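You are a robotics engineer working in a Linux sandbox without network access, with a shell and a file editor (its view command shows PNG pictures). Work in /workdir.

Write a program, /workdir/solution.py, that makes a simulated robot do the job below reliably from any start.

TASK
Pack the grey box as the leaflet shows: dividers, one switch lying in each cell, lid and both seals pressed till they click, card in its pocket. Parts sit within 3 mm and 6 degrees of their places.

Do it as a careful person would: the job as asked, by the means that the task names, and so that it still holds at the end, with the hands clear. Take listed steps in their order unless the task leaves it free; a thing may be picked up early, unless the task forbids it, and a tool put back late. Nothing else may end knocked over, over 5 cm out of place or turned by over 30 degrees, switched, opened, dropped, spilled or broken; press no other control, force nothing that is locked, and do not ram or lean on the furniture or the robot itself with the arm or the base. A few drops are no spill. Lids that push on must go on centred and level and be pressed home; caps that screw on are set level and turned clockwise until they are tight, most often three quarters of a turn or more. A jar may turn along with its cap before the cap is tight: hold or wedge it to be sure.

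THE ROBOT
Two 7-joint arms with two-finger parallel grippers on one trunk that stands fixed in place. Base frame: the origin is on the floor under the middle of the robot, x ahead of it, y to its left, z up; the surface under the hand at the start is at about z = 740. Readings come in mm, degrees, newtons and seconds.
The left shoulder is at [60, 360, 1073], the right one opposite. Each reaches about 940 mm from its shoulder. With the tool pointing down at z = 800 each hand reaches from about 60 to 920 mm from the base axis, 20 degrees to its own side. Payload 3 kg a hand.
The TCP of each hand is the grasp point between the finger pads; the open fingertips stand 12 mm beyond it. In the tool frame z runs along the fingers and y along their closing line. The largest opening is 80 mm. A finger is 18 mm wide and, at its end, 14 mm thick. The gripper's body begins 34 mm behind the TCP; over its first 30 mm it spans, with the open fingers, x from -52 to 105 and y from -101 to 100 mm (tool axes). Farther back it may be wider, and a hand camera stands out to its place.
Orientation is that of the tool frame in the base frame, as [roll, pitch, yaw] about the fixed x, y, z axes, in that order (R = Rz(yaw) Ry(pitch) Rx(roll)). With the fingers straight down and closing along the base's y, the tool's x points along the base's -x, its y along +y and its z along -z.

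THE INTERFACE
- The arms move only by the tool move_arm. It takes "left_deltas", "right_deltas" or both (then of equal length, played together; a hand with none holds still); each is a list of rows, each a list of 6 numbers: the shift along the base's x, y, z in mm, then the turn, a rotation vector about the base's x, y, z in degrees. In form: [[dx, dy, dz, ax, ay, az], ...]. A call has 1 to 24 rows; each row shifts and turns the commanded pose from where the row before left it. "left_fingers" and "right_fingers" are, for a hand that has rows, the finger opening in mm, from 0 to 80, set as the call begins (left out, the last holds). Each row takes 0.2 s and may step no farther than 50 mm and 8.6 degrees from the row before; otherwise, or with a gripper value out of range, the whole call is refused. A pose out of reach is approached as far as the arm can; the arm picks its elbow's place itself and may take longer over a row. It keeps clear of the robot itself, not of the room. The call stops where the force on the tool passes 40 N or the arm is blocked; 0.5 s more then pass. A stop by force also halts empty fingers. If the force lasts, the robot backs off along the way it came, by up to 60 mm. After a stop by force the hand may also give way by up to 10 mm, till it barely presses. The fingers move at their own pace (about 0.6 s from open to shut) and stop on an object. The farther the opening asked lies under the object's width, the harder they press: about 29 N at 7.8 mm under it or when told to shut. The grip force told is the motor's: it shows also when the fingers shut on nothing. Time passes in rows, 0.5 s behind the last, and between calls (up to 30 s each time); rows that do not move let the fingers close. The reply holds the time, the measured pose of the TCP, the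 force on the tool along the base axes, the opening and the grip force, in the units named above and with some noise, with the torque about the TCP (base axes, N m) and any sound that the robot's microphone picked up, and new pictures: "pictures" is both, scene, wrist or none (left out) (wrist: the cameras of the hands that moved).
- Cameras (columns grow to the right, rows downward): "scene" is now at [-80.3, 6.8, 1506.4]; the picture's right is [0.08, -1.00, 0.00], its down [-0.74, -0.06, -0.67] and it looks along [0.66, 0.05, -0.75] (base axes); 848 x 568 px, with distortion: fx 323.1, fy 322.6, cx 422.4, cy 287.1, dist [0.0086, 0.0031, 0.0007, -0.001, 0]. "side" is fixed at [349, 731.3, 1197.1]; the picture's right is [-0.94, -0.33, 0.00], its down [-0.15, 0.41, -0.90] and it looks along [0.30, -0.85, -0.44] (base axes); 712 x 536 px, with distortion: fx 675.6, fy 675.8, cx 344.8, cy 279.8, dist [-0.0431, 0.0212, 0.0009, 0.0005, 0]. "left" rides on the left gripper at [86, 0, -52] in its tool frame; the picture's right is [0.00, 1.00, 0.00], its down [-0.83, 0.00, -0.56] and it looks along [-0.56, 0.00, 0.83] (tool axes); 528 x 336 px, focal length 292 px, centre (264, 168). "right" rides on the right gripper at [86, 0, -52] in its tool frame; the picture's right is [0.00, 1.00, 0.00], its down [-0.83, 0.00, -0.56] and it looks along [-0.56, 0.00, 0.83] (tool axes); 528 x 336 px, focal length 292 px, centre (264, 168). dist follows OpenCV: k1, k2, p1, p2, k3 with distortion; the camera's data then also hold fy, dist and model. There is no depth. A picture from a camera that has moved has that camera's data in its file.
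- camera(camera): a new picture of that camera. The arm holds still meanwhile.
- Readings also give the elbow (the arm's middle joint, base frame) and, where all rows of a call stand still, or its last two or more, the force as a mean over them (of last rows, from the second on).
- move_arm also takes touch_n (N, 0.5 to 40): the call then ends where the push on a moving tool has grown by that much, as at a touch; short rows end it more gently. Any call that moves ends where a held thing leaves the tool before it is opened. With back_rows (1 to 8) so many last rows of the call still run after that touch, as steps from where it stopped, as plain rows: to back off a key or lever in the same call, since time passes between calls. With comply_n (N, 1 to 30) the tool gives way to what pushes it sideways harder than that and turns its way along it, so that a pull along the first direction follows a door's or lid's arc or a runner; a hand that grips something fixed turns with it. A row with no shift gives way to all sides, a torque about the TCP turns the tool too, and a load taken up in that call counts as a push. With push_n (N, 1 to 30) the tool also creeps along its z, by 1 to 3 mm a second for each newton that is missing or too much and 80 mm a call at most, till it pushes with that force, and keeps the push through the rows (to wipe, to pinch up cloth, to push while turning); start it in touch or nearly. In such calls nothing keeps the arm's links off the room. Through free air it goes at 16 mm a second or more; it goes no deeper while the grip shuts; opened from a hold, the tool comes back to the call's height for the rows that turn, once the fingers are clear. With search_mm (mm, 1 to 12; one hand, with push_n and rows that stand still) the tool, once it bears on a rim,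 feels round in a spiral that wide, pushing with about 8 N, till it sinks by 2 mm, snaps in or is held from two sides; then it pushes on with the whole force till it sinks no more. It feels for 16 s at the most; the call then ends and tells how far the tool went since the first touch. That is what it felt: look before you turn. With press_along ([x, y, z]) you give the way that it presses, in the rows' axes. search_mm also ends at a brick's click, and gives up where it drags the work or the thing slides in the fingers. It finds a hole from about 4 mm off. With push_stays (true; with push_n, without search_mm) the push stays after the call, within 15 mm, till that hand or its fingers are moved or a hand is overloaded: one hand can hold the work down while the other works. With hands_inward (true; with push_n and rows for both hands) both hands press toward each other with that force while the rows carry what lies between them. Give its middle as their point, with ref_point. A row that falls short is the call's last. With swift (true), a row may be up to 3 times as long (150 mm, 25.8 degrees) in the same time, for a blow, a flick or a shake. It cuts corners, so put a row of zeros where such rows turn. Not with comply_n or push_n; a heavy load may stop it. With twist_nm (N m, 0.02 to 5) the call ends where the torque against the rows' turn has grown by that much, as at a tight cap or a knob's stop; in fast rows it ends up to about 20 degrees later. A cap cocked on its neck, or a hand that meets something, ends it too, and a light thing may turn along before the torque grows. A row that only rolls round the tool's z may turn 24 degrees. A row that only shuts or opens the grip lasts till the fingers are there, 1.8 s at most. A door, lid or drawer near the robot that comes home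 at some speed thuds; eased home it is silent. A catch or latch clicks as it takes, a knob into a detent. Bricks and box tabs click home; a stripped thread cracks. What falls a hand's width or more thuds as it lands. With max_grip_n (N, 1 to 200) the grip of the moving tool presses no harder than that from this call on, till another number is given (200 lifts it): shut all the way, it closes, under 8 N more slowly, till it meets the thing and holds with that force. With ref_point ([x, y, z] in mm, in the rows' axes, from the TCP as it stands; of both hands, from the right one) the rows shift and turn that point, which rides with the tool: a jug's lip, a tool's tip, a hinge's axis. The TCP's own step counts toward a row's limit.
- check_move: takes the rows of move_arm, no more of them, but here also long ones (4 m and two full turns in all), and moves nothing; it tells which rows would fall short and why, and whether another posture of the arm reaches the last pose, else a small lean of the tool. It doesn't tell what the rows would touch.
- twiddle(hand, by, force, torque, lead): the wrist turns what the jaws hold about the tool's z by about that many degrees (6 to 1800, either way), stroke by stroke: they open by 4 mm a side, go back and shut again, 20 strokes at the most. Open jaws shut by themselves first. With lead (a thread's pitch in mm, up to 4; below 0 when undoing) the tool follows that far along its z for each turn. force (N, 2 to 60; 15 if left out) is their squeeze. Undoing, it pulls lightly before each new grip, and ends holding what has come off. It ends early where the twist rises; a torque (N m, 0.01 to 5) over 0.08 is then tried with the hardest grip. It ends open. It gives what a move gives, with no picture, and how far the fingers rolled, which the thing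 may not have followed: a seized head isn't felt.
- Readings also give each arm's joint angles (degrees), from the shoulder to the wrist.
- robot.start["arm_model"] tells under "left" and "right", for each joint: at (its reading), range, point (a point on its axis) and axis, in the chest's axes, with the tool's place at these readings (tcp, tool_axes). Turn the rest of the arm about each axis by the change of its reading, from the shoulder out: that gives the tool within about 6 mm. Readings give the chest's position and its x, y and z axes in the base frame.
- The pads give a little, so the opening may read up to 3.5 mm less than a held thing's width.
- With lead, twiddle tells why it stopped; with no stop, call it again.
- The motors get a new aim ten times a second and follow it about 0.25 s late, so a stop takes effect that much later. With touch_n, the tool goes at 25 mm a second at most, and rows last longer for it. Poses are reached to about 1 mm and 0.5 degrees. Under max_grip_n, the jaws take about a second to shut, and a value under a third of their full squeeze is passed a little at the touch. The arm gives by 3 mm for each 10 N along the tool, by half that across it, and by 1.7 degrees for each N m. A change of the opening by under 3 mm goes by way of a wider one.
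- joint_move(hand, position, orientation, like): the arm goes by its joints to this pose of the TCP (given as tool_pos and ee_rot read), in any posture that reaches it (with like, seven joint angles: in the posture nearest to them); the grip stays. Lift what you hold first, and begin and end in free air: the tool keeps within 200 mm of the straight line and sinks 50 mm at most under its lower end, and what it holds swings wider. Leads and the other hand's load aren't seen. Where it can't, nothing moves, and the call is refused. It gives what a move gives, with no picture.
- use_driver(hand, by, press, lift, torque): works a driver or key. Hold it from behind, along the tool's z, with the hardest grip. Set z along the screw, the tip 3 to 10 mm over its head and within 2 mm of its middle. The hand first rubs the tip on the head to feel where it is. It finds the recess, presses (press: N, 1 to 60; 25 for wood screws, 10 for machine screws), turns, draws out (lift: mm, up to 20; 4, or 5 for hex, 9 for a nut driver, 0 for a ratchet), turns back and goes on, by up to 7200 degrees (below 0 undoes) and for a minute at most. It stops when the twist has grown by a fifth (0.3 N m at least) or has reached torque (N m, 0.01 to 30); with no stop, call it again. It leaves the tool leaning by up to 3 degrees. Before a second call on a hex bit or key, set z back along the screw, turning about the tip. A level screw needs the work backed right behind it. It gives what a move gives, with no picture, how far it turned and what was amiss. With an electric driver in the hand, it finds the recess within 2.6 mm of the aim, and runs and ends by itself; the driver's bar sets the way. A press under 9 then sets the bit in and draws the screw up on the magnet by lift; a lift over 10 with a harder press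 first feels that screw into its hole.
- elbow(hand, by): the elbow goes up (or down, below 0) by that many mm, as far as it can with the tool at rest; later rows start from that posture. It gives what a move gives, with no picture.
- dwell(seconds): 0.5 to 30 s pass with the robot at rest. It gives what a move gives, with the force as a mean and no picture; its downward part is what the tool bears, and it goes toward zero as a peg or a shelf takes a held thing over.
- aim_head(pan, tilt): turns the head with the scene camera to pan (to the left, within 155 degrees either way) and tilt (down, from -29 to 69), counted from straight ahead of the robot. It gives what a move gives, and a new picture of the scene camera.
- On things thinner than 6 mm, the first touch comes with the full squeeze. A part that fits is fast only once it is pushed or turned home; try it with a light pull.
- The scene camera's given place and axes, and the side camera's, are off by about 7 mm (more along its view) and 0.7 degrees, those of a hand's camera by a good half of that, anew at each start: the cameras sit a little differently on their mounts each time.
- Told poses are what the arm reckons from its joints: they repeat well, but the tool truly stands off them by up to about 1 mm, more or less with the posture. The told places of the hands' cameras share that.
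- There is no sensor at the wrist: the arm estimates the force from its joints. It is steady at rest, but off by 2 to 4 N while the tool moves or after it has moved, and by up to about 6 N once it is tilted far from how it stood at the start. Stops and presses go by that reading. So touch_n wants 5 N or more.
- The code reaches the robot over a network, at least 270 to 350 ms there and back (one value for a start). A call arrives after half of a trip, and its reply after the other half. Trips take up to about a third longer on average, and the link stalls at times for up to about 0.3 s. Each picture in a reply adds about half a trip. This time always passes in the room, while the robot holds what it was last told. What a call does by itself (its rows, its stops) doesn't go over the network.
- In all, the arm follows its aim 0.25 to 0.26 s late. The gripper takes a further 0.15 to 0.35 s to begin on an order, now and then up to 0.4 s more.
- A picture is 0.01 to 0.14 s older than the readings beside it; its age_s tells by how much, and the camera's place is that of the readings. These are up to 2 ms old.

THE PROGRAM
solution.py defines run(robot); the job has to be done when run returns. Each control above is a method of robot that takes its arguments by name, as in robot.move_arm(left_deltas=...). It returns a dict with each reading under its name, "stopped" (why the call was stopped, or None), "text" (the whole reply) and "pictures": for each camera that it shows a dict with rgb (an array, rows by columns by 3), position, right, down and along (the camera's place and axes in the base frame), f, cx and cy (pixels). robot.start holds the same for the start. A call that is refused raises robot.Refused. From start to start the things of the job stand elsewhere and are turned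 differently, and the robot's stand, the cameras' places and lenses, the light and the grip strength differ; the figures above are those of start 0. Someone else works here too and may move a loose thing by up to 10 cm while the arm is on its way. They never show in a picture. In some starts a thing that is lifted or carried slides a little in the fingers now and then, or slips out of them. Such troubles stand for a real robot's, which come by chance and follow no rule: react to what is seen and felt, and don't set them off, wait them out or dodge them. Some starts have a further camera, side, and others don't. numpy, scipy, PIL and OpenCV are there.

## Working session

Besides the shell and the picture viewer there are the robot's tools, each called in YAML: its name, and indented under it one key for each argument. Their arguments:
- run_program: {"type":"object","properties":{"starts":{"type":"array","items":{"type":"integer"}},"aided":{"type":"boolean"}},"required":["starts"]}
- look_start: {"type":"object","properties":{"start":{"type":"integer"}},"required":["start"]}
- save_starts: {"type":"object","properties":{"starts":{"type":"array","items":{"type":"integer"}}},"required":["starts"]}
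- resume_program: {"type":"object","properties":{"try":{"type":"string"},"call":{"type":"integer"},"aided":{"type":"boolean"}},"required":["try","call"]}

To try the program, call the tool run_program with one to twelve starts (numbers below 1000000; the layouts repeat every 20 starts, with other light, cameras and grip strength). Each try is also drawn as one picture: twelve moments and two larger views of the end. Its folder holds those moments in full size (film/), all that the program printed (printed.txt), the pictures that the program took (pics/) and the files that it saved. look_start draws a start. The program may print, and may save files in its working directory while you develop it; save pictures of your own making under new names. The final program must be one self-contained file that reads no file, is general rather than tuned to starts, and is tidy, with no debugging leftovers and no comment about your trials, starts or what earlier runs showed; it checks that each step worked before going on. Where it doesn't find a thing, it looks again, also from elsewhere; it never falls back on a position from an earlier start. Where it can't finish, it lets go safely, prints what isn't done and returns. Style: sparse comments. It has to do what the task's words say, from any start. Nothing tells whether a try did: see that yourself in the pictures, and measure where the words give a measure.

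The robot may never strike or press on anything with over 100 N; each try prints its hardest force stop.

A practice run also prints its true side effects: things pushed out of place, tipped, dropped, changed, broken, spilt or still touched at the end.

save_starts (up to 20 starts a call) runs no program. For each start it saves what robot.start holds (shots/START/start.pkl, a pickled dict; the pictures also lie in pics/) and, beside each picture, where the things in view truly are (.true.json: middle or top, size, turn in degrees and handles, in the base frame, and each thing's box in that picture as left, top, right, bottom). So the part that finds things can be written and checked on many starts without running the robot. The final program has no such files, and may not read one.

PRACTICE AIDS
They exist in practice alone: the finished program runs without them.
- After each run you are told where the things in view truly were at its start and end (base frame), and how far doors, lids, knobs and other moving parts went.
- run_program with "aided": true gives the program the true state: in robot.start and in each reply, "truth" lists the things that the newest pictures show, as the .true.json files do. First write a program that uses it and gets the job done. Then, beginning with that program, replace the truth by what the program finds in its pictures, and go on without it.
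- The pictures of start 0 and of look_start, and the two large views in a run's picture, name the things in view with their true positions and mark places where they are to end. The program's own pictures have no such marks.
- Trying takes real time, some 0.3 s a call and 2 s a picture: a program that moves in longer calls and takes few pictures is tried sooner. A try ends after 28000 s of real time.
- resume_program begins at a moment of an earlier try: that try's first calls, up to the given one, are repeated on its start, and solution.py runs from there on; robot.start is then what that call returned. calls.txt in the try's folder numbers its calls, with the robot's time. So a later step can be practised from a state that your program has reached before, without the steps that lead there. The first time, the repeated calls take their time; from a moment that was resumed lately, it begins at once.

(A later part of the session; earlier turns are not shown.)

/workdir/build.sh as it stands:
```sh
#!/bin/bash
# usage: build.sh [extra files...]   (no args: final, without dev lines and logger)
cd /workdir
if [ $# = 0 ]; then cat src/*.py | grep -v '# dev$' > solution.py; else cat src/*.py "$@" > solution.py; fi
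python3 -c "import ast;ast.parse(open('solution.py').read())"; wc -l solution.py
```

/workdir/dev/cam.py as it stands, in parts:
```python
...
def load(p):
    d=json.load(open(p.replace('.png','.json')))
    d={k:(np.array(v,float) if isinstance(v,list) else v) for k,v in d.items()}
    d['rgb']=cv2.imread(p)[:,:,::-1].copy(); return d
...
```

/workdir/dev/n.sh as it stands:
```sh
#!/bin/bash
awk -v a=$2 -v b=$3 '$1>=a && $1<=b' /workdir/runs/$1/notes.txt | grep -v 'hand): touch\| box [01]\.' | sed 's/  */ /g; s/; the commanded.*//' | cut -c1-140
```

run_program:
  starts: [104,105,106,107,108,109,110,111,112,113,114,115]
  aided: true

```text
start 104: the program ran to its end; ended at 686 s after 315 calls; force stops 0; side effects: none; picture: runs/061_start104/film.png
truly, at the start (base frame, mm): grey returnable box middle [509.0, -107.0, 760.0], turned -89.0 degrees; short divider middle [369.0, -198.0, 759.0], turned -90.0 degrees; short divider middle [335.0, -198.0, 759.0], turned -90.0 degrees; long divider middle [403.0, -198.0, 759.0], turned -90.0 degrees; finished switch middle [645.0, 93.0, 751.0], turned -169.0 degrees; finished switch middle [488.0, 83.0, 751.0], turned -22.0 degrees; finished switch middle [529.0, 173.0, 751.0], turned 87.0 degrees; finished switch middle [572.0, 74.0, 751.0], turned 3.0 degrees; finished switch middle [720.0, 196.0, 751.0], turned 83.0 degrees; finished switch middle [645.0, -47.0, 751.0], turned 105.0 degrees; pink kanban card middle [300.0, -198.0, 768.0], turned -90.0 degrees; yellow box lid middle [341.0, 54.0, 753.0], turned -90.0 degrees; red push seal middle [400.0, -327.0, 752.0], turned 22.0 degrees; red push seal middle [525.0, -339.0, 752.0], turned 35.0 degrees; white glide track middle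 [538.0, 273.0, 759.0], turned -90.0 degrees; leaflet middle [810.0, -108.0, 873.0], turned -96.0 degrees
truly, at the end (base frame, mm): grey returnable box middle [509.0, -106.0, 760.0], turned -89.0 degrees; short divider middle [514.0, -75.0, 760.0], turned 1.0 degrees; short divider middle [516.0, -139.0, 760.0], turned 1.0 degrees; long divider middle [514.0, -107.0, 760.0], turned -89.0 degrees; finished switch middle [544.0, -170.0, 755.0], turned -89.0 degrees; finished switch middle [541.0, -42.0, 755.0], turned -88.0 degrees; finished switch middle [485.0, -43.0, 755.0], turned -88.0 degrees; finished switch middle [542.0, -106.0, 755.0], turned -88.0 degrees; finished switch middle [486.0, -107.0, 755.0], turned -89.0 degrees; finished switch middle [489.0, -172.0, 755.0], turned -88.0 degrees; pink kanban card middle [450.0, -108.0, 769.0], turned -89.0 degrees; yellow box lid middle [515.0, -106.0, 786.0], turned -89.0 degrees; red push seal middle [517.0, -216.0, 778.0], turned 39.0 degrees; red push seal middle [512.0, 4.0, 778.0], turned 67.0 degrees; first cover tip middle [540.0, -578.0, 758.0], slid to 0.0 (shut 0.0, open 4.0); second cover tip middle [540.0, -514.0, 758.0], slid to 0.0 (shut 0.0, open 4.0)
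truly, parts that move: second cover tip slides from 0 (shut) to 4 (open) mm: 0 at the start, 0 to 0 on the way, 0 at the end; fourth cover tip slides from 0 (shut) to 4 (open) mm: 0 at the start, 0 to 0 on the way, 0 at the end; first cover tip slides from 0 (shut) to 4 (open) mm: 0 at the start, 0 to 0 on the way, 0 at the end
152 the fingers missed a switch
cpu 68 s, calls 316

start 105: the program ran to its end; ended at 725 s after 349 calls; force stops 0; side effects: none; picture: runs/061_start105/film.png
truly, at the start (base frame, mm): grey returnable box middle [664.0, 45.0, 760.0], turned -87.0 degrees; short divider middle [519.0, -48.0, 759.0], turned -90.0 degrees; short divider middle [485.0, -48.0, 759.0], turned -90.0 degrees; long divider middle [553.0, -48.0, 759.0], turned -90.0 degrees; finished switch middle [622.0, 294.0, 751.0], turned -8.0 degrees; finished switch middle [651.0, 216.0, 751.0], turned 5.0 degrees; finished switch middle [662.0, 356.0, 751.0], turned -177.0 degrees; finished switch middle [803.0, 343.0, 751.0], turned 156.0 degrees; finished switch middle [745.0, 231.0, 751.0], turned 111.0 degrees; finished switch middle [804.0, -74.0, 751.0], turned 36.0 degrees; pink kanban card middle [450.0, -48.0, 768.0], turned -90.0 degrees; yellow box lid middle [495.0, 209.0, 753.0], turned -93.0 degrees; red push seal middle [638.0, -169.0, 752.0], turned -135.0 degrees; red push seal middle [747.0, -114.0, 752.0], turned -158.0 degrees; small yellow bin middle [538.0, 428.0, 761.0], turned 3.0 degrees; steel pipe clip middle [460.0, 428.0, 753.0], turned -97.0 degrees
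truly, at the end (base frame, mm): grey returnable box middle [668.0, 45.0, 760.0], turned -86.0 degrees; short divider middle [672.0, 77.0, 760.0], turned 4.0 degrees; short divider middle [676.0, 13.0, 760.0], turned -176.0 degrees; long divider middle [674.0, 45.0, 760.0], turned -86.0 degrees; finished switch middle [697.0, 111.0, 755.0], turned -84.0 degrees; finished switch middle [701.0, 47.0, 755.0], turned -85.0 degrees; finished switch middle [706.0, -18.0, 755.0], turned -85.0 degrees; finished switch middle [650.0, -22.0, 755.0], turned -86.0 degrees; finished switch middle [645.0, 43.0, 755.0], turned -86.0 degrees; finished switch middle [641.0, 107.0, 755.0], turned -86.0 degrees; pink kanban card middle [607.0, 40.0, 769.0], turned -86.0 degrees; yellow box lid middle [674.0, 45.0, 786.0], turned -86.0 degrees; red push seal middle [681.0, -65.0, 778.0], turned -161.0 degrees; red push seal middle [666.0, 155.0, 778.0], turned -154.0 degrees; long cream post middle [532.0, 510.0, 787.0], turned -90.0 degrees; short blue post middle [532.0, 572.0, 775.0], turned -90.0 degrees
truly, parts that move: first cover tip slides from 0 (shut) to 4 (open) mm: 0 at the start, 0 to 0 on the way, 0 at the end; second cover tip slides from 0 (shut) to 4 (open) mm: 0 at the start, 0 to 0 on the way, 0 at the end

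cpu 68 s, calls 350

start 106: the program ran to its end; ended at 708 s after 347 calls; force stops 0; side effects: none; picture: runs/061_start106/film.png
truly, at the start (base frame, mm): grey returnable box middle [609.0, -51.0, 760.0], turned -92.0 degrees; short divider middle [469.0, -148.0, 759.0], turned -90.0 degrees; short divider middle [435.0, -148.0, 759.0], turned -90.0 degrees; long divider middle [503.0, -148.0, 759.0], turned -90.0 degrees; finished switch middle [571.0, 188.0, 751.0], turned 1.0 degrees; finished switch middle [562.0, 118.0, 751.0], turned -7.0 degrees; finished switch middle [658.0, 124.0, 751.0], turned 85.0 degrees; finished switch middle [823.0, 245.0, 751.0], turned -174.0 degrees; finished switch middle [669.0, 243.0, 751.0], turned 101.0 degrees; finished switch middle [725.0, 31.0, 751.0], turned 86.0 degrees; pink kanban card middle [400.0, -148.0, 768.0], turned -90.0 degrees; yellow box lid middle [455.0, 99.0, 753.0], turned -89.0 degrees; red push seal middle [468.0, -53.0, 752.0], turned 36.0 degrees; red push seal middle [589.0, -294.0, 752.0], turned 140.0 degrees; small yellow bin middle [488.0, 328.0, 761.0], turned 3.0 degrees; white glide track middle [638.0, 323.0, 759.0], turned -90.0 degrees
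truly, at the end (base frame, mm): grey returnable box middle [610.0, -50.0, 760.0], turned -91.0 degrees; short divider middle [616.0, -18.0, 760.0], turned 179.0 degrees; short divider middle [615.0, -82.0, 760.0], turned 179.0 degrees; long divider middle [615.0, -50.0, 760.0], turned -91.0 degrees; finished switch middle [644.0, 14.0, 755.0], turned -91.0 degrees; finished switch middle [644.0, -49.0, 755.0], turned -89.0 degrees; finished switch middle [642.0, -115.0, 755.0], turned -90.0 degrees; finished switch middle [589.0, 14.0, 755.0], turned -91.0 degrees; finished switch middle [586.0, -114.0, 755.0], turned -90.0 degrees; finished switch middle [588.0, -49.0, 755.0], turned -91.0 degrees; pink kanban card middle [551.0, -49.0, 769.0], turned -91.0 degrees; yellow box lid middle [615.0, -50.0, 786.0], turned -91.0 degrees; red push seal middle [617.0, 60.0, 778.0], turned -145.0 degrees; red push seal middle [614.0, -160.0, 778.0], turned 169.0 degrees; short blue post middle [482.0, 472.0, 775.0], turned -90.0 degrees; short blue post middle [482.0, 648.0, 775.0], turned -90.0 degrees
truly, parts that move: first cover tip slides from 0 (shut) to 4 (open) mm: 0 at the start, 0 to 0 on the way, 0 at the end; second cover tip slides from 0 (shut) to 4 (open) mm: 0 at the start, 0 to 0 on the way, 0 at the end

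cpu 50 s, calls 348

start 107: the program ran to its end; ended at 768 s after 344 calls; force stops 0; side effects: none; picture: runs/061_start107/film.png
truly, at the start (base frame, mm): grey returnable box middle [564.0, -46.0, 760.0], turned -90.0 degrees; short divider middle [419.0, -148.0, 759.0], turned -90.0 degrees; short divider middle [385.0, -148.0, 759.0], turned -90.0 degrees; long divider middle [453.0, -148.0, 759.0], turned -90.0 degrees; finished switch middle [516.0, 237.0, 751.0], turned 79.0 degrees; finished switch middle [512.0, 147.0, 751.0], turned -7.0 degrees; finished switch middle [597.0, 122.0, 751.0], turned -3.0 degrees; finished switch middle [679.0, 91.0, 751.0], turned -119.0 degrees; finished switch middle [681.0, 215.0, 751.0], turned 92.0 degrees; finished switch middle [650.0, -225.0, 751.0], turned -144.0 degrees; pink kanban card middle [350.0, -148.0, 768.0], turned -90.0 degrees; yellow box lid middle [386.0, 127.0, 753.0], turned -86.0 degrees; red push seal middle [496.0, -242.0, 752.0], turned -112.0 degrees; red push seal middle [499.0, -212.0, 752.0], turned -99.0 degrees; white glide track middle [588.0, 323.0, 759.0], turned -90.0 degrees; grey pipe rail middle [586.0, 400.0, 760.0], turned 0.0 degrees
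truly, at the end (base frame, mm): grey returnable box middle [565.0, -45.0, 760.0], turned -90.0 degrees; short divider middle [570.0, -77.0, 760.0], turned -180.0 degrees; short divider middle [571.0, -13.0, 760.0], turned 0.0 degrees; long divider middle [570.0, -45.0, 760.0], turned -90.0 degrees; finished switch middle [542.0, 21.0, 755.0], turned -90.0 degrees; finished switch middle [599.0, -44.0, 755.0], turned -89.0 degrees; finished switch middle [599.0, 20.0, 755.0], turned -90.0 degrees; finished switch middle [599.0, -109.0, 755.0], turned -89.0 degrees; finished switch middle [542.0, -45.0, 755.0], turned -90.0 degrees; finished switch middle [542.0, -110.0, 755.0], turned -89.0 degrees; pink kanban card middle [506.0, -45.0, 769.0], turned -90.0 degrees; yellow box lid middle [570.0, -45.0, 786.0], turned -90.0 degrees; red push seal middle [570.0, -155.0, 778.0], turned -142.0 degrees; red push seal middle [571.0, 65.0, 778.0], turned -117.0 degrees; short blue post middle [432.0, 472.0, 775.0], turned -90.0 degrees; short blue post middle [432.0, 648.0, 775.0], turned -90.0 degrees
truly, parts that move: first cover tip slides from 0 (shut) to 4 (open) mm: 0 at the start, 0 to 0 on the way, 0 at the end; second cover tip slides from 0 (shut) to 4 (open) mm: 0 at the start, 0 to 0 on the way, 0 at the end
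279 the fingers missed a seal
cpu 75 s, calls 345

start 108: the program ran to its end; ended at 713 s after 328 calls; force stops 0; side effects: none; picture: runs/061_start108/film.png
truly, at the start (base frame, mm): grey returnable box middle [546.0, -53.0, 760.0], turned -90.0 degrees; short divider middle [419.0, -148.0, 759.0], turned -90.0 degrees; short divider middle [385.0, -148.0, 759.0], turned -90.0 degrees; long divider middle [453.0, -148.0, 759.0], turned -90.0 degrees; finished switch middle [514.0, 227.0, 751.0], turned -24.0 degrees; finished switch middle [618.0, 204.0, 751.0], turned 29.0 degrees; finished switch middle [762.0, 220.0, 751.0], turned 160.0 degrees; finished switch middle [593.0, 131.0, 751.0], turned 1.0 degrees; finished switch middle [510.0, 137.0, 751.0], turned 71.0 degrees; finished switch middle [673.0, 96.0, 751.0], turned 134.0 degrees; pink kanban card middle [350.0, -148.0, 768.0], turned -90.0 degrees; yellow box lid middle [391.0, 91.0, 753.0], turned -84.0 degrees; red push seal middle [680.0, -38.0, 752.0], turned -139.0 degrees; red push seal middle [653.0, -254.0, 752.0], turned 122.0 degrees; white glide track middle [588.0, 323.0, 759.0], turned -90.0 degrees; small yellow bin middle [438.0, 328.0, 761.0], turned 3.0 degrees
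truly, at the end (base frame, mm): grey returnable box middle [545.0, -51.0, 760.0], turned -91.0 degrees; short divider middle [551.0, -84.0, 760.0], turned 179.0 degrees; short divider middle [551.0, -20.0, 760.0], turned -1.0 degrees; long divider middle [551.0, -52.0, 760.0], turned -91.0 degrees; finished switch middle [578.0, -116.0, 755.0], turned -91.0 degrees; finished switch middle [578.0, -52.0, 755.0], turned -91.0 degrees; finished switch middle [523.0, 13.0, 755.0], turned -90.0 degrees; finished switch middle [579.0, 13.0, 755.0], turned -91.0 degrees; finished switch middle [521.0, -52.0, 755.0], turned -91.0 degrees; finished switch middle [521.0, -118.0, 755.0], turned -90.0 degrees; pink kanban card middle [486.0, -50.0, 769.0], turned -91.0 degrees; yellow box lid middle [551.0, -51.0, 786.0], turned -91.0 degrees; red push seal middle [552.0, 59.0, 778.0], turned -110.0 degrees; red push seal middle [549.0, -161.0, 778.0], turned 153.0 degrees; short blue post middle [432.0, 472.0, 775.0], turned -90.0 degrees; short blue post middle [432.0, 648.0, 775.0], turned -90.0 degrees
truly, parts that move: first cover tip slides from 0 (shut) to 4 (open) mm: 0 at the start, 0 to 0 on the way, 0 at the end; second cover tip slides from 0 (shut) to 4 (open) mm: 0 at the start, 0 to 0 on the way, 0 at the end

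cpu 50 s, calls 329

start 109: the program ran to its end; ended at 770 s after 359 calls; force stops 0; side effects: none; picture: runs/061_start109/film.png
truly, at the start (base frame, mm): grey returnable box middle [714.0, -46.0, 760.0], turned -90.0 degrees; short divider middle [569.0, -148.0, 759.0], turned -90.0 degrees; short divider middle [535.0, -148.0, 759.0], turned -90.0 degrees; long divider middle [603.0, -148.0, 759.0], turned -90.0 degrees; finished switch middle [664.0, 240.0, 751.0], turned -6.0 degrees; finished switch middle [833.0, 118.0, 751.0], turned 20.0 degrees; finished switch middle [825.0, 193.0, 751.0], turned 25.0 degrees; finished switch middle [739.0, 224.0, 751.0], turned 33.0 degrees; finished switch middle [732.0, 153.0, 751.0], turned -2.0 degrees; finished switch middle [827.0, -18.0, 751.0], turned -85.0 degrees; pink kanban card middle [500.0, -148.0, 768.0], turned -90.0 degrees; yellow box lid middle [544.0, 126.0, 753.0], turned -89.0 degrees; red push seal middle [521.0, -291.0, 752.0], turned -174.0 degrees; red push seal middle [857.0, -76.0, 752.0], turned 116.0 degrees; steel pipe clip middle [510.0, 328.0, 753.0], turned -97.0 degrees; small yellow bin middle [588.0, 328.0, 761.0], turned 3.0 degrees
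truly, at the end (base frame, mm): grey returnable box middle [717.0, -44.0, 760.0], turned -89.0 degrees; short divider middle [723.0, -12.0, 760.0], turned -179.0 degrees; short divider middle [723.0, -76.0, 760.0], turned -180.0 degrees; long divider middle [723.0, -44.0, 760.0], turned -89.0 degrees; finished switch middle [750.0, 21.0, 755.0], turned -91.0 degrees; finished switch middle [752.0, -108.0, 755.0], turned -88.0 degrees; finished switch middle [694.0, -109.0, 755.0], turned -89.0 degrees; finished switch middle [693.0, 20.0, 755.0], turned -89.0 degrees; finished switch middle [694.0, -45.0, 755.0], turned -89.0 degrees; finished switch middle [752.0, -44.0, 755.0], turned -90.0 degrees; pink kanban card middle [658.0, -44.0, 769.0], turned -89.0 degrees; yellow box lid middle [723.0, -44.0, 786.0], turned -89.0 degrees; red push seal middle [724.0, -154.0, 778.0], turned -23.0 degrees; red push seal middle [722.0, 66.0, 778.0], turned 116.0 degrees; green sign middle [506.0, 560.0, 766.0], turned -90.0 degrees; short blue post middle [582.0, 472.0, 775.0], turned -90.0 degrees
truly, parts that move: first cover tip slides from 0 (shut) to 4 (open) mm: 0 at the start, 0 to 0 on the way, 0 at the end

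cpu 71 s, calls 360

start 110: the program ran to its end; ended at 657 s after 309 calls; force stops 0; side effects: none; picture: runs/061_start110/film.png
truly, at the start (base frame, mm): grey returnable box middle [578.0, -8.0, 760.0], turned -93.0 degrees; short divider middle [419.0, -98.0, 759.0], turned -90.0 degrees; short divider middle [385.0, -98.0, 759.0], turned -90.0 degrees; long divider middle [453.0, -98.0, 759.0], turned -90.0 degrees; finished switch middle [521.0, 269.0, 751.0], turned 15.0 degrees; finished switch middle [518.0, 175.0, 751.0], turned 6.0 degrees; finished switch middle [606.0, 268.0, 751.0], turned -4.0 degrees; finished switch middle [597.0, 197.0, 751.0], turned -9.0 degrees; finished switch middle [768.0, 299.0, 751.0], turned -92.0 degrees; finished switch middle [707.0, 78.0, 751.0], turned 93.0 degrees; pink kanban card middle [350.0, -98.0, 768.0], turned -90.0 degrees; yellow box lid middle [392.0, 153.0, 753.0], turned -87.0 degrees; red push seal middle [300.0, -81.0, 752.0], turned 121.0 degrees; red push seal middle [349.0, -221.0, 752.0], turned 104.0 degrees; white glide track middle [588.0, 373.0, 759.0], turned -90.0 degrees; leaflet middle [850.0, -27.0, 873.0], turned -88.0 degrees
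truly, at the end (base frame, mm): grey returnable box middle [579.0, -6.0, 760.0], turned -93.0 degrees; short divider middle [586.0, 26.0, 760.0], turned 177.0 degrees; short divider middle [583.0, -38.0, 760.0], turned 177.0 degrees; long divider middle [584.0, -6.0, 760.0], turned -93.0 degrees; finished switch middle [615.0, 57.0, 755.0], turned -92.0 degrees; finished switch middle [609.0, -71.0, 755.0], turned -93.0 degrees; finished switch middle [612.0, -7.0, 755.0], turned -93.0 degrees; finished switch middle [561.0, 60.0, 755.0], turned -94.0 degrees; finished switch middle [556.0, -4.0, 755.0], turned -93.0 degrees; finished switch middle [553.0, -68.0, 755.0], turned -93.0 degrees; pink kanban card middle [520.0, -3.0, 769.0], turned -93.0 degrees; yellow box lid middle [585.0, -6.0, 786.0], turned -93.0 degrees; red push seal middle [590.0, 104.0, 778.0], turned -92.0 degrees; red push seal middle [579.0, -116.0, 778.0], turned -109.0 degrees; short blue post middle [432.0, 522.0, 775.0], turned -90.0 degrees; long cream post middle [432.0, 460.0, 787.0], turned -90.0 degrees
truly, parts that move: first cover tip slides from 0 (shut) to 4 (open) mm: 0 at the start, 0 to 0 on the way, 0 at the end; second cover tip slides from 0 (shut) to 4 (open) mm: 0 at the start, 0 to 0 on the way, 0 at the end

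cpu 53 s, calls 310

start 111: the program ran to its end; ended at 651 s after 304 calls; force stops 0; side effects: none; picture: runs/061_start111/film.png
truly, at the start (base frame, mm): grey returnable box middle [556.0, 56.0, 760.0], turned -91.0 degrees; short divider middle [419.0, -48.0, 759.0], turned -90.0 degrees; short divider middle [385.0, -48.0, 759.0], turned -90.0 degrees; long divider middle [453.0, -48.0, 759.0], turned -90.0 degrees; finished switch middle [582.0, 306.0, 751.0], turned -14.0 degrees; finished switch middle [730.0, 339.0, 751.0], turned -84.0 degrees; finished switch middle [693.0, 131.0, 751.0], turned 178.0 degrees; finished switch middle [512.0, 236.0, 751.0], turned -4.0 degrees; finished switch middle [661.0, 305.0, 751.0], turned -10.0 degrees; finished switch middle [683.0, 216.0, 751.0], turned -29.0 degrees; pink kanban card middle [350.0, -48.0, 768.0], turned -90.0 degrees; yellow box lid middle [395.0, 215.0, 753.0], turned -93.0 degrees; red push seal middle [522.0, -201.0, 752.0], turned 168.0 degrees; red push seal middle [518.0, -154.0, 752.0], turned -137.0 degrees; white glide track middle [588.0, 423.0, 759.0], turned -90.0 degrees; fourth cover tip middle [670.0, -364.0, 758.0], slid to 0.0 (shut 0.0, open 4.0)
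truly, at the end (base frame, mm): grey returnable box middle [554.0, 56.0, 760.0], turned -92.0 degrees; short divider middle [561.0, 88.0, 760.0], turned -2.0 degrees; short divider middle [559.0, 24.0, 760.0], turned 178.0 degrees; long divider middle [560.0, 56.0, 760.0], turned -92.0 degrees; finished switch middle [587.0, 55.0, 755.0], turned -92.0 degrees; finished switch middle [532.0, 57.0, 755.0], turned -90.0 degrees; finished switch middle [534.0, 121.0, 755.0], turned -92.0 degrees; finished switch middle [589.0, 120.0, 755.0], turned -92.0 degrees; finished switch middle [586.0, -9.0, 755.0], turned -91.0 degrees; finished switch middle [530.0, -8.0, 755.0], turned -90.0 degrees; pink kanban card middle [496.0, 58.0, 769.0], turned -92.0 degrees; yellow box lid middle [560.0, 56.0, 786.0], turned -91.0 degrees; red push seal middle [557.0, -54.0, 778.0], turned -43.0 degrees; red push seal middle [563.0, 166.0, 778.0], turned -17.0 degrees; long cream post middle [432.0, 510.0, 787.0], turned -90.0 degrees; short blue post middle [432.0, 572.0, 775.0], turned -90.0 degrees
truly, parts that move: fourth cover tip slides from 0 (shut) to 4 (open) mm: 0 at the start, 0 to 0 on the way, 0 at the end; first cover tip slides from 0 (shut) to 4 (open) mm: 0 at the start, 0 to 0 on the way, 0 at the end

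cpu 46 s, calls 305

start 112: the program ran to its end; ended at 700 s after 344 calls; force stops 0; side effects: none; picture: runs/061_start112/film.png
truly, at the start (base frame, mm): grey returnable box middle [552.0, -6.0, 760.0], turned -87.0 degrees; short divider middle [419.0, -98.0, 759.0], turned -90.0 degrees; short divider middle [385.0, -98.0, 759.0], turned -90.0 degrees; long divider middle [453.0, -98.0, 759.0], turned -90.0 degrees; finished switch middle [514.0, 276.0, 751.0], turned -9.0 degrees; finished switch middle [698.0, 68.0, 751.0], turned -71.0 degrees; finished switch middle [602.0, 258.0, 751.0], turned 24.0 degrees; finished switch middle [524.0, 203.0, 751.0], turned -12.0 degrees; finished switch middle [691.0, 156.0, 751.0], turned -114.0 degrees; finished switch middle [669.0, -186.0, 751.0], turned -86.0 degrees; pink kanban card middle [350.0, -98.0, 768.0], turned -90.0 degrees; yellow box lid middle [389.0, 145.0, 753.0], turned -96.0 degrees; red push seal middle [528.0, -203.0, 752.0], turned 6.0 degrees; red push seal middle [444.0, -231.0, 752.0], turned 31.0 degrees; second cover tip middle [590.0, -414.0, 758.0], slid to 0.0 (shut 0.0, open 4.0); fourth cover tip middle [670.0, -414.0, 758.0], slid to 0.0 (shut 0.0, open 4.0)
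truly, at the end (base frame, mm): grey returnable box middle [554.0, -6.0, 760.0], turned -87.0 degrees; short divider middle [561.0, -38.0, 760.0], turned -177.0 degrees; short divider middle [558.0, 26.0, 760.0], turned -177.0 degrees; long divider middle [559.0, -6.0, 760.0], turned -87.0 degrees; finished switch middle [588.0, -4.0, 755.0], turned -87.0 degrees; finished switch middle [531.0, -8.0, 755.0], turned -87.0 degrees; finished switch middle [591.0, -69.0, 755.0], turned -88.0 degrees; finished switch middle [585.0, 60.0, 755.0], turned -88.0 degrees; finished switch middle [527.0, 57.0, 755.0], turned -88.0 degrees; finished switch middle [534.0, -72.0, 755.0], turned -87.0 degrees; pink kanban card middle [495.0, -9.0, 769.0], turned -87.0 degrees; yellow box lid middle [560.0, -6.0, 786.0], turned -87.0 degrees; red push seal middle [565.0, -116.0, 778.0], turned 127.0 degrees; red push seal middle [555.0, 104.0, 778.0], turned 123.0 degrees; short blue post middle [432.0, 522.0, 775.0], turned -90.0 degrees; long cream post middle [432.0, 460.0, 787.0], turned -90.0 degrees
truly, parts that move: second cover tip slides from 0 (shut) to 4 (open) mm: 0 at the start, 0 to 0 on the way, 0 at the end; fourth cover tip slides from 0 (shut) to 4 (open) mm: 0 at the start, 0 to 0 on the way, 0 at the end; first cover tip slides from 0 (shut) to 4 (open) mm: 0 at the start, 0 to 0 on the way, 0 at the end

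cpu 49 s, calls 345

start 113: the program ran to its end; ended at 703 s after 352 calls; force stops 0; side effects: none; picture: runs/061_start113/film.png
truly, at the start (base frame, mm): grey returnable box middle [704.0, 59.0, 760.0], turned -85.0 degrees; short divider middle [569.0, -48.0, 759.0], turned -90.0 degrees; short divider middle [535.0, -48.0, 759.0], turned -90.0 degrees; long divider middle [603.0, -48.0, 759.0], turned -90.0 degrees; finished switch middle [657.0, 232.0, 751.0], turned 48.0 degrees; finished switch middle [833.0, 73.0, 751.0], turned -171.0 degrees; finished switch middle [743.0, 230.0, 751.0], turned 79.0 degrees; finished switch middle [808.0, 319.0, 751.0], turned -105.0 degrees; finished switch middle [886.0, 323.0, 751.0], turned 67.0 degrees; finished switch middle [825.0, 153.0, 751.0], turned -9.0 degrees; pink kanban card middle [500.0, -48.0, 768.0], turned -90.0 degrees; yellow box lid middle [538.0, 237.0, 753.0], turned -89.0 degrees; red push seal middle [641.0, -152.0, 752.0], turned -19.0 degrees; red push seal middle [592.0, -173.0, 752.0], turned -76.0 degrees; steel pipe clip middle [510.0, 428.0, 753.0], turned -97.0 degrees; small yellow bin middle [588.0, 428.0, 761.0], turned 3.0 degrees
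truly, at the end (base frame, mm): grey returnable box middle [703.0, 55.0, 760.0], turned -86.0 degrees; short divider middle [707.0, 87.0, 760.0], turned 4.0 degrees; short divider middle [711.0, 24.0, 760.0], turned 4.0 degrees; long divider middle [708.0, 55.0, 760.0], turned -86.0 degrees; finished switch middle [733.0, 121.0, 755.0], turned -86.0 degrees; finished switch middle [677.0, 118.0, 755.0], turned -86.0 degrees; finished switch middle [680.0, 54.0, 755.0], turned -86.0 degrees; finished switch middle [737.0, 57.0, 755.0], turned -85.0 degrees; finished switch middle [685.0, -10.0, 755.0], turned -85.0 degrees; finished switch middle [742.0, -7.0, 755.0], turned -83.0 degrees; pink kanban card middle [644.0, 51.0, 769.0], turned -86.0 degrees; yellow box lid middle [709.0, 55.0, 786.0], turned -86.0 degrees; red push seal middle [716.0, -54.0, 778.0], turned 136.0 degrees; red push seal middle [701.0, 165.0, 778.0], turned -42.0 degrees; long cream post middle [582.0, 510.0, 787.0], turned -90.0 degrees; short blue post middle [582.0, 572.0, 775.0], turned -90.0 degrees
truly, parts that move: first cover tip slides from 0 (shut) to 4 (open) mm: 0 at the start, 0 to 0 on the way, 0 at the end; second cover tip slides from 0 (shut) to 4 (open) mm: 0 at the start, 0 to 0 on the way, 0 at the end

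cpu 53 s, calls 353

start 114: the program ran to its end; ended at 752 s after 356 calls; force stops 0; side effects: none; picture: runs/061_start114/film.png
truly, at the start (base frame, mm): grey returnable box middle [500.0, 6.0, 760.0], turned -90.0 degrees; short divider middle [369.0, -98.0, 759.0], turned -90.0 degrees; short divider middle [335.0, -98.0, 759.0], turned -90.0 degrees; long divider middle [403.0, -98.0, 759.0], turned -90.0 degrees; finished switch middle [462.0, 239.0, 751.0], turned 124.0 degrees; finished switch middle [323.0, 33.0, 751.0], turned 122.0 degrees; finished switch middle [463.0, 164.0, 751.0], turned 175.0 degrees; finished switch middle [729.0, 248.0, 751.0], turned 27.0 degrees; finished switch middle [610.0, 284.0, 751.0], turned 146.0 degrees; finished switch middle [547.0, 179.0, 751.0], turned 59.0 degrees; pink kanban card middle [300.0, -98.0, 768.0], turned -90.0 degrees; yellow box lid middle [326.0, 203.0, 753.0], turned 92.0 degrees; red push seal middle [590.0, -14.0, 752.0], turned 28.0 degrees; red push seal middle [658.0, 32.0, 752.0], turned -73.0 degrees; white glide track middle [538.0, 373.0, 759.0], turned -90.0 degrees; grey pipe rail middle [536.0, 450.0, 760.0], turned 0.0 degrees
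truly, at the end (base frame, mm): grey returnable box middle [499.0, 7.0, 760.0], turned -89.0 degrees; short divider middle [505.0, -25.0, 760.0], turned -179.0 degrees; short divider middle [504.0, 39.0, 760.0], turned 1.0 degrees; long divider middle [504.0, 7.0, 760.0], turned -89.0 degrees; finished switch middle [476.0, 71.0, 755.0], turned -89.0 degrees; finished switch middle [534.0, 7.0, 755.0], turned -87.0 degrees; finished switch middle [532.0, -58.0, 755.0], turned -88.0 degrees; finished switch middle [477.0, -58.0, 755.0], turned -89.0 degrees; finished switch middle [476.0, 7.0, 755.0], turned -89.0 degrees; finished switch middle [532.0, 72.0, 755.0], turned -90.0 degrees; pink kanban card middle [440.0, 6.0, 769.0], turned -89.0 degrees; yellow box lid middle [504.0, 7.0, 786.0], turned 91.0 degrees; red push seal middle [506.0, -103.0, 778.0], turned 50.0 degrees; red push seal middle [503.0, 117.0, 778.0], turned 137.0 degrees; short blue post middle [382.0, 522.0, 775.0], turned -90.0 degrees; first cover tip middle [540.0, -478.0, 758.0], slid to 0.0 (shut 0.0, open 4.0)
truly, parts that move: first cover tip slides from 0 (shut) to 4 (open) mm: 0 at the start, 0 to 0 on the way, 0 at the end

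cpu 73 s, calls 357

start 115: the program ran to its end; ended at 732 s after 345 calls; force stops 0; side effects: none; picture: runs/061_start115/film.png
truly, at the start (base frame, mm): grey returnable box middle [609.0, -39.0, 760.0], turned -88.0 degrees; short divider middle [469.0, -148.0, 759.0], turned -90.0 degrees; short divider middle [435.0, -148.0, 759.0], turned -90.0 degrees; long divider middle [503.0, -148.0, 759.0], turned -90.0 degrees; finished switch middle [595.0, 221.0, 751.0], turned 19.0 degrees; finished switch middle [887.0, 222.0, 751.0], turned -24.0 degrees; finished switch middle [634.0, 128.0, 751.0], turned -20.0 degrees; finished switch middle [722.0, -3.0, 751.0], turned 69.0 degrees; finished switch middle [761.0, 249.0, 751.0], turned 74.0 degrees; finished switch middle [716.0, 134.0, 751.0], turned 19.0 degrees; pink kanban card middle [400.0, -148.0, 768.0], turned -90.0 degrees; yellow box lid middle [451.0, 100.0, 753.0], turned -87.0 degrees; red push seal middle [746.0, -78.0, 752.0], turned -49.0 degrees; red push seal middle [649.0, -260.0, 752.0], turned -176.0 degrees; small yellow bin middle [488.0, 328.0, 761.0], turned 3.0 degrees; second cover tip middle [640.0, -464.0, 758.0], slid to 0.0 (shut 0.0, open 4.0)
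truly, at the end (base frame, mm): grey returnable box middle [608.0, -38.0, 760.0], turned -89.0 degrees; short divider middle [613.0, -6.0, 760.0], turned -179.0 degrees; short divider middle [615.0, -70.0, 760.0], turned -179.0 degrees; long divider middle [614.0, -38.0, 760.0], turned -89.0 degrees; finished switch middle [644.0, -102.0, 755.0], turned -89.0 degrees; finished switch middle [588.0, -103.0, 755.0], turned -88.0 degrees; finished switch middle [642.0, -37.0, 755.0], turned -88.0 degrees; finished switch middle [585.0, -39.0, 755.0], turned -89.0 degrees; finished switch middle [584.0, 25.0, 755.0], turned -89.0 degrees; finished switch middle [641.0, 27.0, 755.0], turned -87.0 degrees; pink kanban card middle [550.0, -40.0, 769.0], turned -89.0 degrees; yellow box lid middle [614.0, -38.0, 786.0], turned -89.0 degrees; red push seal middle [616.0, -148.0, 778.0], turned -17.0 degrees; red push seal middle [612.0, 72.0, 778.0], turned 5.0 degrees; short blue post middle [482.0, 648.0, 775.0], turned -90.0 degrees; short blue post middle [482.0, 472.0, 775.0], turned -90.0 degrees
truly, parts that move: second cover tip slides from 0 (shut) to 4 (open) mm: 0 at the start, 0 to 0 on the way, 0 at the end; first cover tip slides from 0 (shut) to 4 (open) mm: 0 at the start, 0 to 0 on the way, 0 at the end

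cpu 64 s, calls 346
```

```bash
cd /workdir; dev/n.sh 061_start107 271 284 | head; cd dev; python3 score.py 061 | grep -v slide | paste - - - | sed 's/  */ /g' | cut -c1-190; cd ..; ./build.sh; grep -n "note(\|# dev\|open(" solution.py | head; python3 -m pyflakes solution.py 2>&1 | head; awk 'length>135' solution.py | wc -l; grep -c "#" solution.py; ./build.sh dev/logger.py
```

```text
271 box 3.00 0.94 725 [0.36 0.21 0.02 0.02 0.11 0.13]
271 DONE seal
271 PLAN seal pack 1.95 right [ 498.25 -212.04 0.19] [-110. 0. 90.] hold 13.20 0.00 0.00
273 track seal 0.86 58 [ 0.83 0.36 -0.26 -0.02 -0.08 -0.03]
277 grip 0.00 [ 0.5 -0.2 -0.2]
279 TROUBLE the fingers missed a seal
282 locate [(1.33, 0.98, 203), (1.33, 0.98, 204), (1.31, 0.97, 204), (1.31, 0.98, 202)]
282 located seal 1.33 0.98 [230.35 -92.79 6.47 48.24 75.97 24.64]
282 PLAN seal hand over 34.28 left [ 478.42 -275.58 57.29] [510. 9.07 84.58] hold 4.60 -0.00 1.00
284 UNWIND right [-5.6, -6.9, -18.6, 135.9, -3.1, 50.6, -22.2] [-0.1 -0.4 -0.3 -0.2 -0. 0.1]
== 061_start104 316 calls	 done 13 clicks 0 detours 0	 switches x [0.3 0.9 0.9 0.6 0.6 1.3] y [-0.4 -1.1 -0.6 -1.3 -0.8 1.1] yaw [-0. 1. 1. 1. -0. 1.] tilt 0.0
== 061_start105 350 calls	 done 13 clicks 0 detours 0	 switches x [0.5 0.3 1.2 1.3 0.4 0.6] y [-0.7 -1.2 -0.7 -0.4 -0.8 -0.4] yaw [2. 1. 1. 0. 0. 0.] tilt 0.0
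== 061_start106 348 calls	 done 13 clicks 0 detours 0	 switches x [-0.3 -1.6 0.1 0.7 0.1 -0.6] y [-1.4 -0.3 -1.1 0.1 -0.6 0.2] yaw [0. 2. 1. 0. 1. 0.] tilt 0.0
== 061_start107 345 calls	 done 13 clicks 0 detours 0	 switches x [-1.7 -1. -0.7 -0.3 0. 0.7] y [-0.8 -0.2 -0.2 -0.2 -0.8 -0.8] yaw [0. 1. 0. 1. 0. 1.] tilt 0.0
== 061_start108 329 calls	 done 13 clicks 0 detours 0	 switches x [ 0.1 0.4 0.7 -0.3 1.4 3.1] y [-0.1 -1.2 -0.9 -1.4 -1.7 -0.6] yaw [0. 0. 1. 0. 0. 1.] tilt 0.0
== 061_start109 360 calls	 done 14 clicks 0 detours 0	 switches x [-0.1 0.3 0.3 -0.1 0.6 0.6] y [-0.1 -0.4 -1.9 -0.6 -0.8 0.7] yaw [-2. 1. -0. -0. -0. -1.] tilt 0.0
== 061_start110 310 calls	 done 13 clicks 0 detours 0	 switches x [-0.5 -1. -0.7 -0.6 -0.8 -1.1] y [-1.6 -0.9 -1.2 0.8 -0.8 -0.5] yaw [ 1. -0. -0. -1. -0. -0.] tilt 0.0
== 061_start111 305 calls	 done 13 clicks 0 detours 0	 switches x [-0.2 -0.2 0.1 -0.9 -0.5 0.5] y [-1.2 0.2 -0. -1.5 -0. 0.5] yaw [0. 2. 0. 0. 1. 2.] tilt 0.0
== 061_start112 345 calls	 done 13 clicks 0 detours 0	 switches x [-0.2 0.8 0.5 0. 0. 0.5] y [-0.2 -0.8 -0.6 0.2 -1.4 -1.2] yaw [ 0. 0. -1. -1. -1. 0.] tilt 0.0
== 061_start113 353 calls	 done 13 clicks 0 detours 0	 switches x [ 0.6 -0.3 -0.6 0.4 -0.7 0.2] y [ 0.3 0.7 -0.8 -0.2 -0.2 0.3] yaw [0. 0. 0. 1. 1. 3.] tilt 0.0
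== 061_start114 357 calls	 done 13 clicks 0 detours 0	 switches x [-0.1 0.6 1.2 0.3 -0.4 -0.1] y [ 0.4 0.7 -2.4 -0.9 -0.7 -0.1] yaw [-0. 2. 1. -0. -0. -1.] tilt 0.0
== 061_start115 346 calls	 done 13 clicks 0 detours 0	 switches x [ 0.3 0.3 -0.4 0.6 0.9 -0.1] y [ 0.6 1.1 -0.2 -0.8 -0.6 -0.1] yaw [-0. 1. 1. -0. -0. 2.] tilt 0.0
1826 solution.py
python3.13: No module named pyflakes
0
14
1906 solution.py
```

```bash
cd /workdir; grep "ADMIT switch" runs/061_start108/notes.txt | sed 's/  */ /g' | head -14; cd dev; cat score.py | head -30; python3 - <<'E'
import pickle
L=pickle.load(open('/workdir/runs/061_start108/log.pkl','rb'))[0]
seen=set()
for i in range(150,260):
    T=L[i][2].get('truth',[])
    s=str([(t['name'][:4],t['centre'][:2],t['yaw']) for t in T if 'grey ret' in t['name'] or 'long d' in t['name'] or ('finished' in t['name'] and t['centre'][1]<-100 and t['centre'][0]<540)])
    if s not in seen and len(s)>80: seen.add(s); print(i,s)
E
```

```text
116 ADMIT switch [-0.09 0.56 -0.27 -0.08 0.06 -0.61]
134 ADMIT switch [-0.76 0.57 -0.19 -0.05 -0.01 -0.04]
152 ADMIT switch [-0.45 1.86 -0.18 0.04 0.1 0.25]
162 ADMIT switch [-0.57 0.01 -0.29 0. 0. -0.28]
183 ADMIT switch [ 0.09 1.77 -0.53 -0.05 0.03 -0.1 ]
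193 ADMIT switch [-0.16 -0.73 -0.02 0. 0. -0.76]
212 ADMIT switch [ 1.35 -0.39 -0.03 0.02 0.04 -0.74]
233 ADMIT switch [-0.33 0.43 -0.22 -0.04 0.04 0.5 ]
237 ADMIT switch [-0.78 -0.17 -0.15 0.04 0.07 0.24]
237 ADMIT switch [ 1.69 -0.34 -0.39 0.02 -0.01 0.55]
237 ADMIT switch [-0.55 0.21 0.15 0.03 0.05 0.39]
237 ADMIT switch [-0.16 0.43 -0.29 -0. 0.02 -0.05]
237 ADMIT switch [-0.16 -0.3 -0.2 0.03 0.05 0.61]
237 ADMIT switch [-0.14 -0.84 -0.23 0.03 0.03 -0.56]
# score.py runprefix : end state (aided runs), moved things and slides from the logged truth
from off import *
def P(t): return shift(*t['centre'])@turn(z=t['yaw'])
for p in sorted(glob.glob(f'/workdir/runs/{sys.argv[1]}*')):
    LOG=pickle.load(open(p+'/log.pkl','rb'))[0]; T=[o.get('truth') for n,k,o in LOG]; print('==',p.split('/')[-1],len(LOG),'calls')
    N=open(p+'/notes.txt').read().split('\n'); print('  done',sum('DONE' in n for n in N),'clicks',sum('DONE' in n and 'True' in n for n in N),'detours',sum('PLAN' in n and 'False' in n for n in N))
    for tr in T[::-1]:
        sw=[t for t in tr or [] if 'finished' in t['name']]; bx=[t for t in tr or [] if 'grey' in t['name']]
        if len(sw)==6 and bx:
            B=P(bx[0])@shift(y=6); e=np.array([six_of(inv(B)@P(t))[[0,1,5]].tolist()+[t['tilt']] for t in sw]); e[:,0]=wrap(e[:,0],64.33); e[:,1]-=np.sign(e[:,1])*28.25
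            print('  switches x',e[:,0].round(1),'y',e[:,1].round(1),'yaw',e[:,2].round(),'tilt',e[:,3].max()); break
    for side in ('left','right'):
        last=None
        for i,(n,k,o) in enumerate(LOG):
            if not o.get('truth') or f'{side}_opening' not in o: continue
            if o[f'{side}_grip_force']>10 and o[f'{side}_opening']>0.3:
                r=R(); r.start=o; a=Arm(r,side); t=min(o['truth'],key=lambda t:norm(t['centre']-a.pose[:3,3])); rel=np.r_[apply(inv(a.pose),t['centre']),t.get('tilt',0)-norm(lean_of(a.pose))]
                if last is not None and last[0]==t['name'] and (norm((rel-last[1])[:3])>1.9 or abs(rel[3]-last[1][3])>2.5): print('  slide',i,t['name'],(rel-last[1]).round(1),'z',round(a.pose[2,3]-740),[x for x in k if 'deltas' not in x])
                last=(t['name'],rel)
            else: last=None
203 [('grey', [545.0, -52.0], -90.0), ('long', [551.0, -52.0], -90.0), ('fini', [525.0, -117.0], -90.0)]
206 [('grey', [545.0, -52.0], -90.0), ('long', [551.0, -52.0], -90.0), ('fini', [524.0, -118.0], -90.0)]
209 [('grey', [545.0, -52.0], -90.0), ('long', [551.0, -52.0], -90.0), ('fini', [523.0, -118.0], -90.0)]
210 [('grey', [545.0, -52.0], -90.0), ('long', [551.0, -52.0], -90.0), ('fini', [522.0, -118.0], -90.0)]
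230 [('grey', [546.0, -52.0], -90.0), ('long', [551.0, -53.0], -90.0), ('fini', [522.0, -118.0], -90.0)]
258 [('grey', [546.0, -52.0], -91.0), ('long', [552.0, -53.0], -91.0), ('fini', [522.0, -119.0], -90.0)]
```

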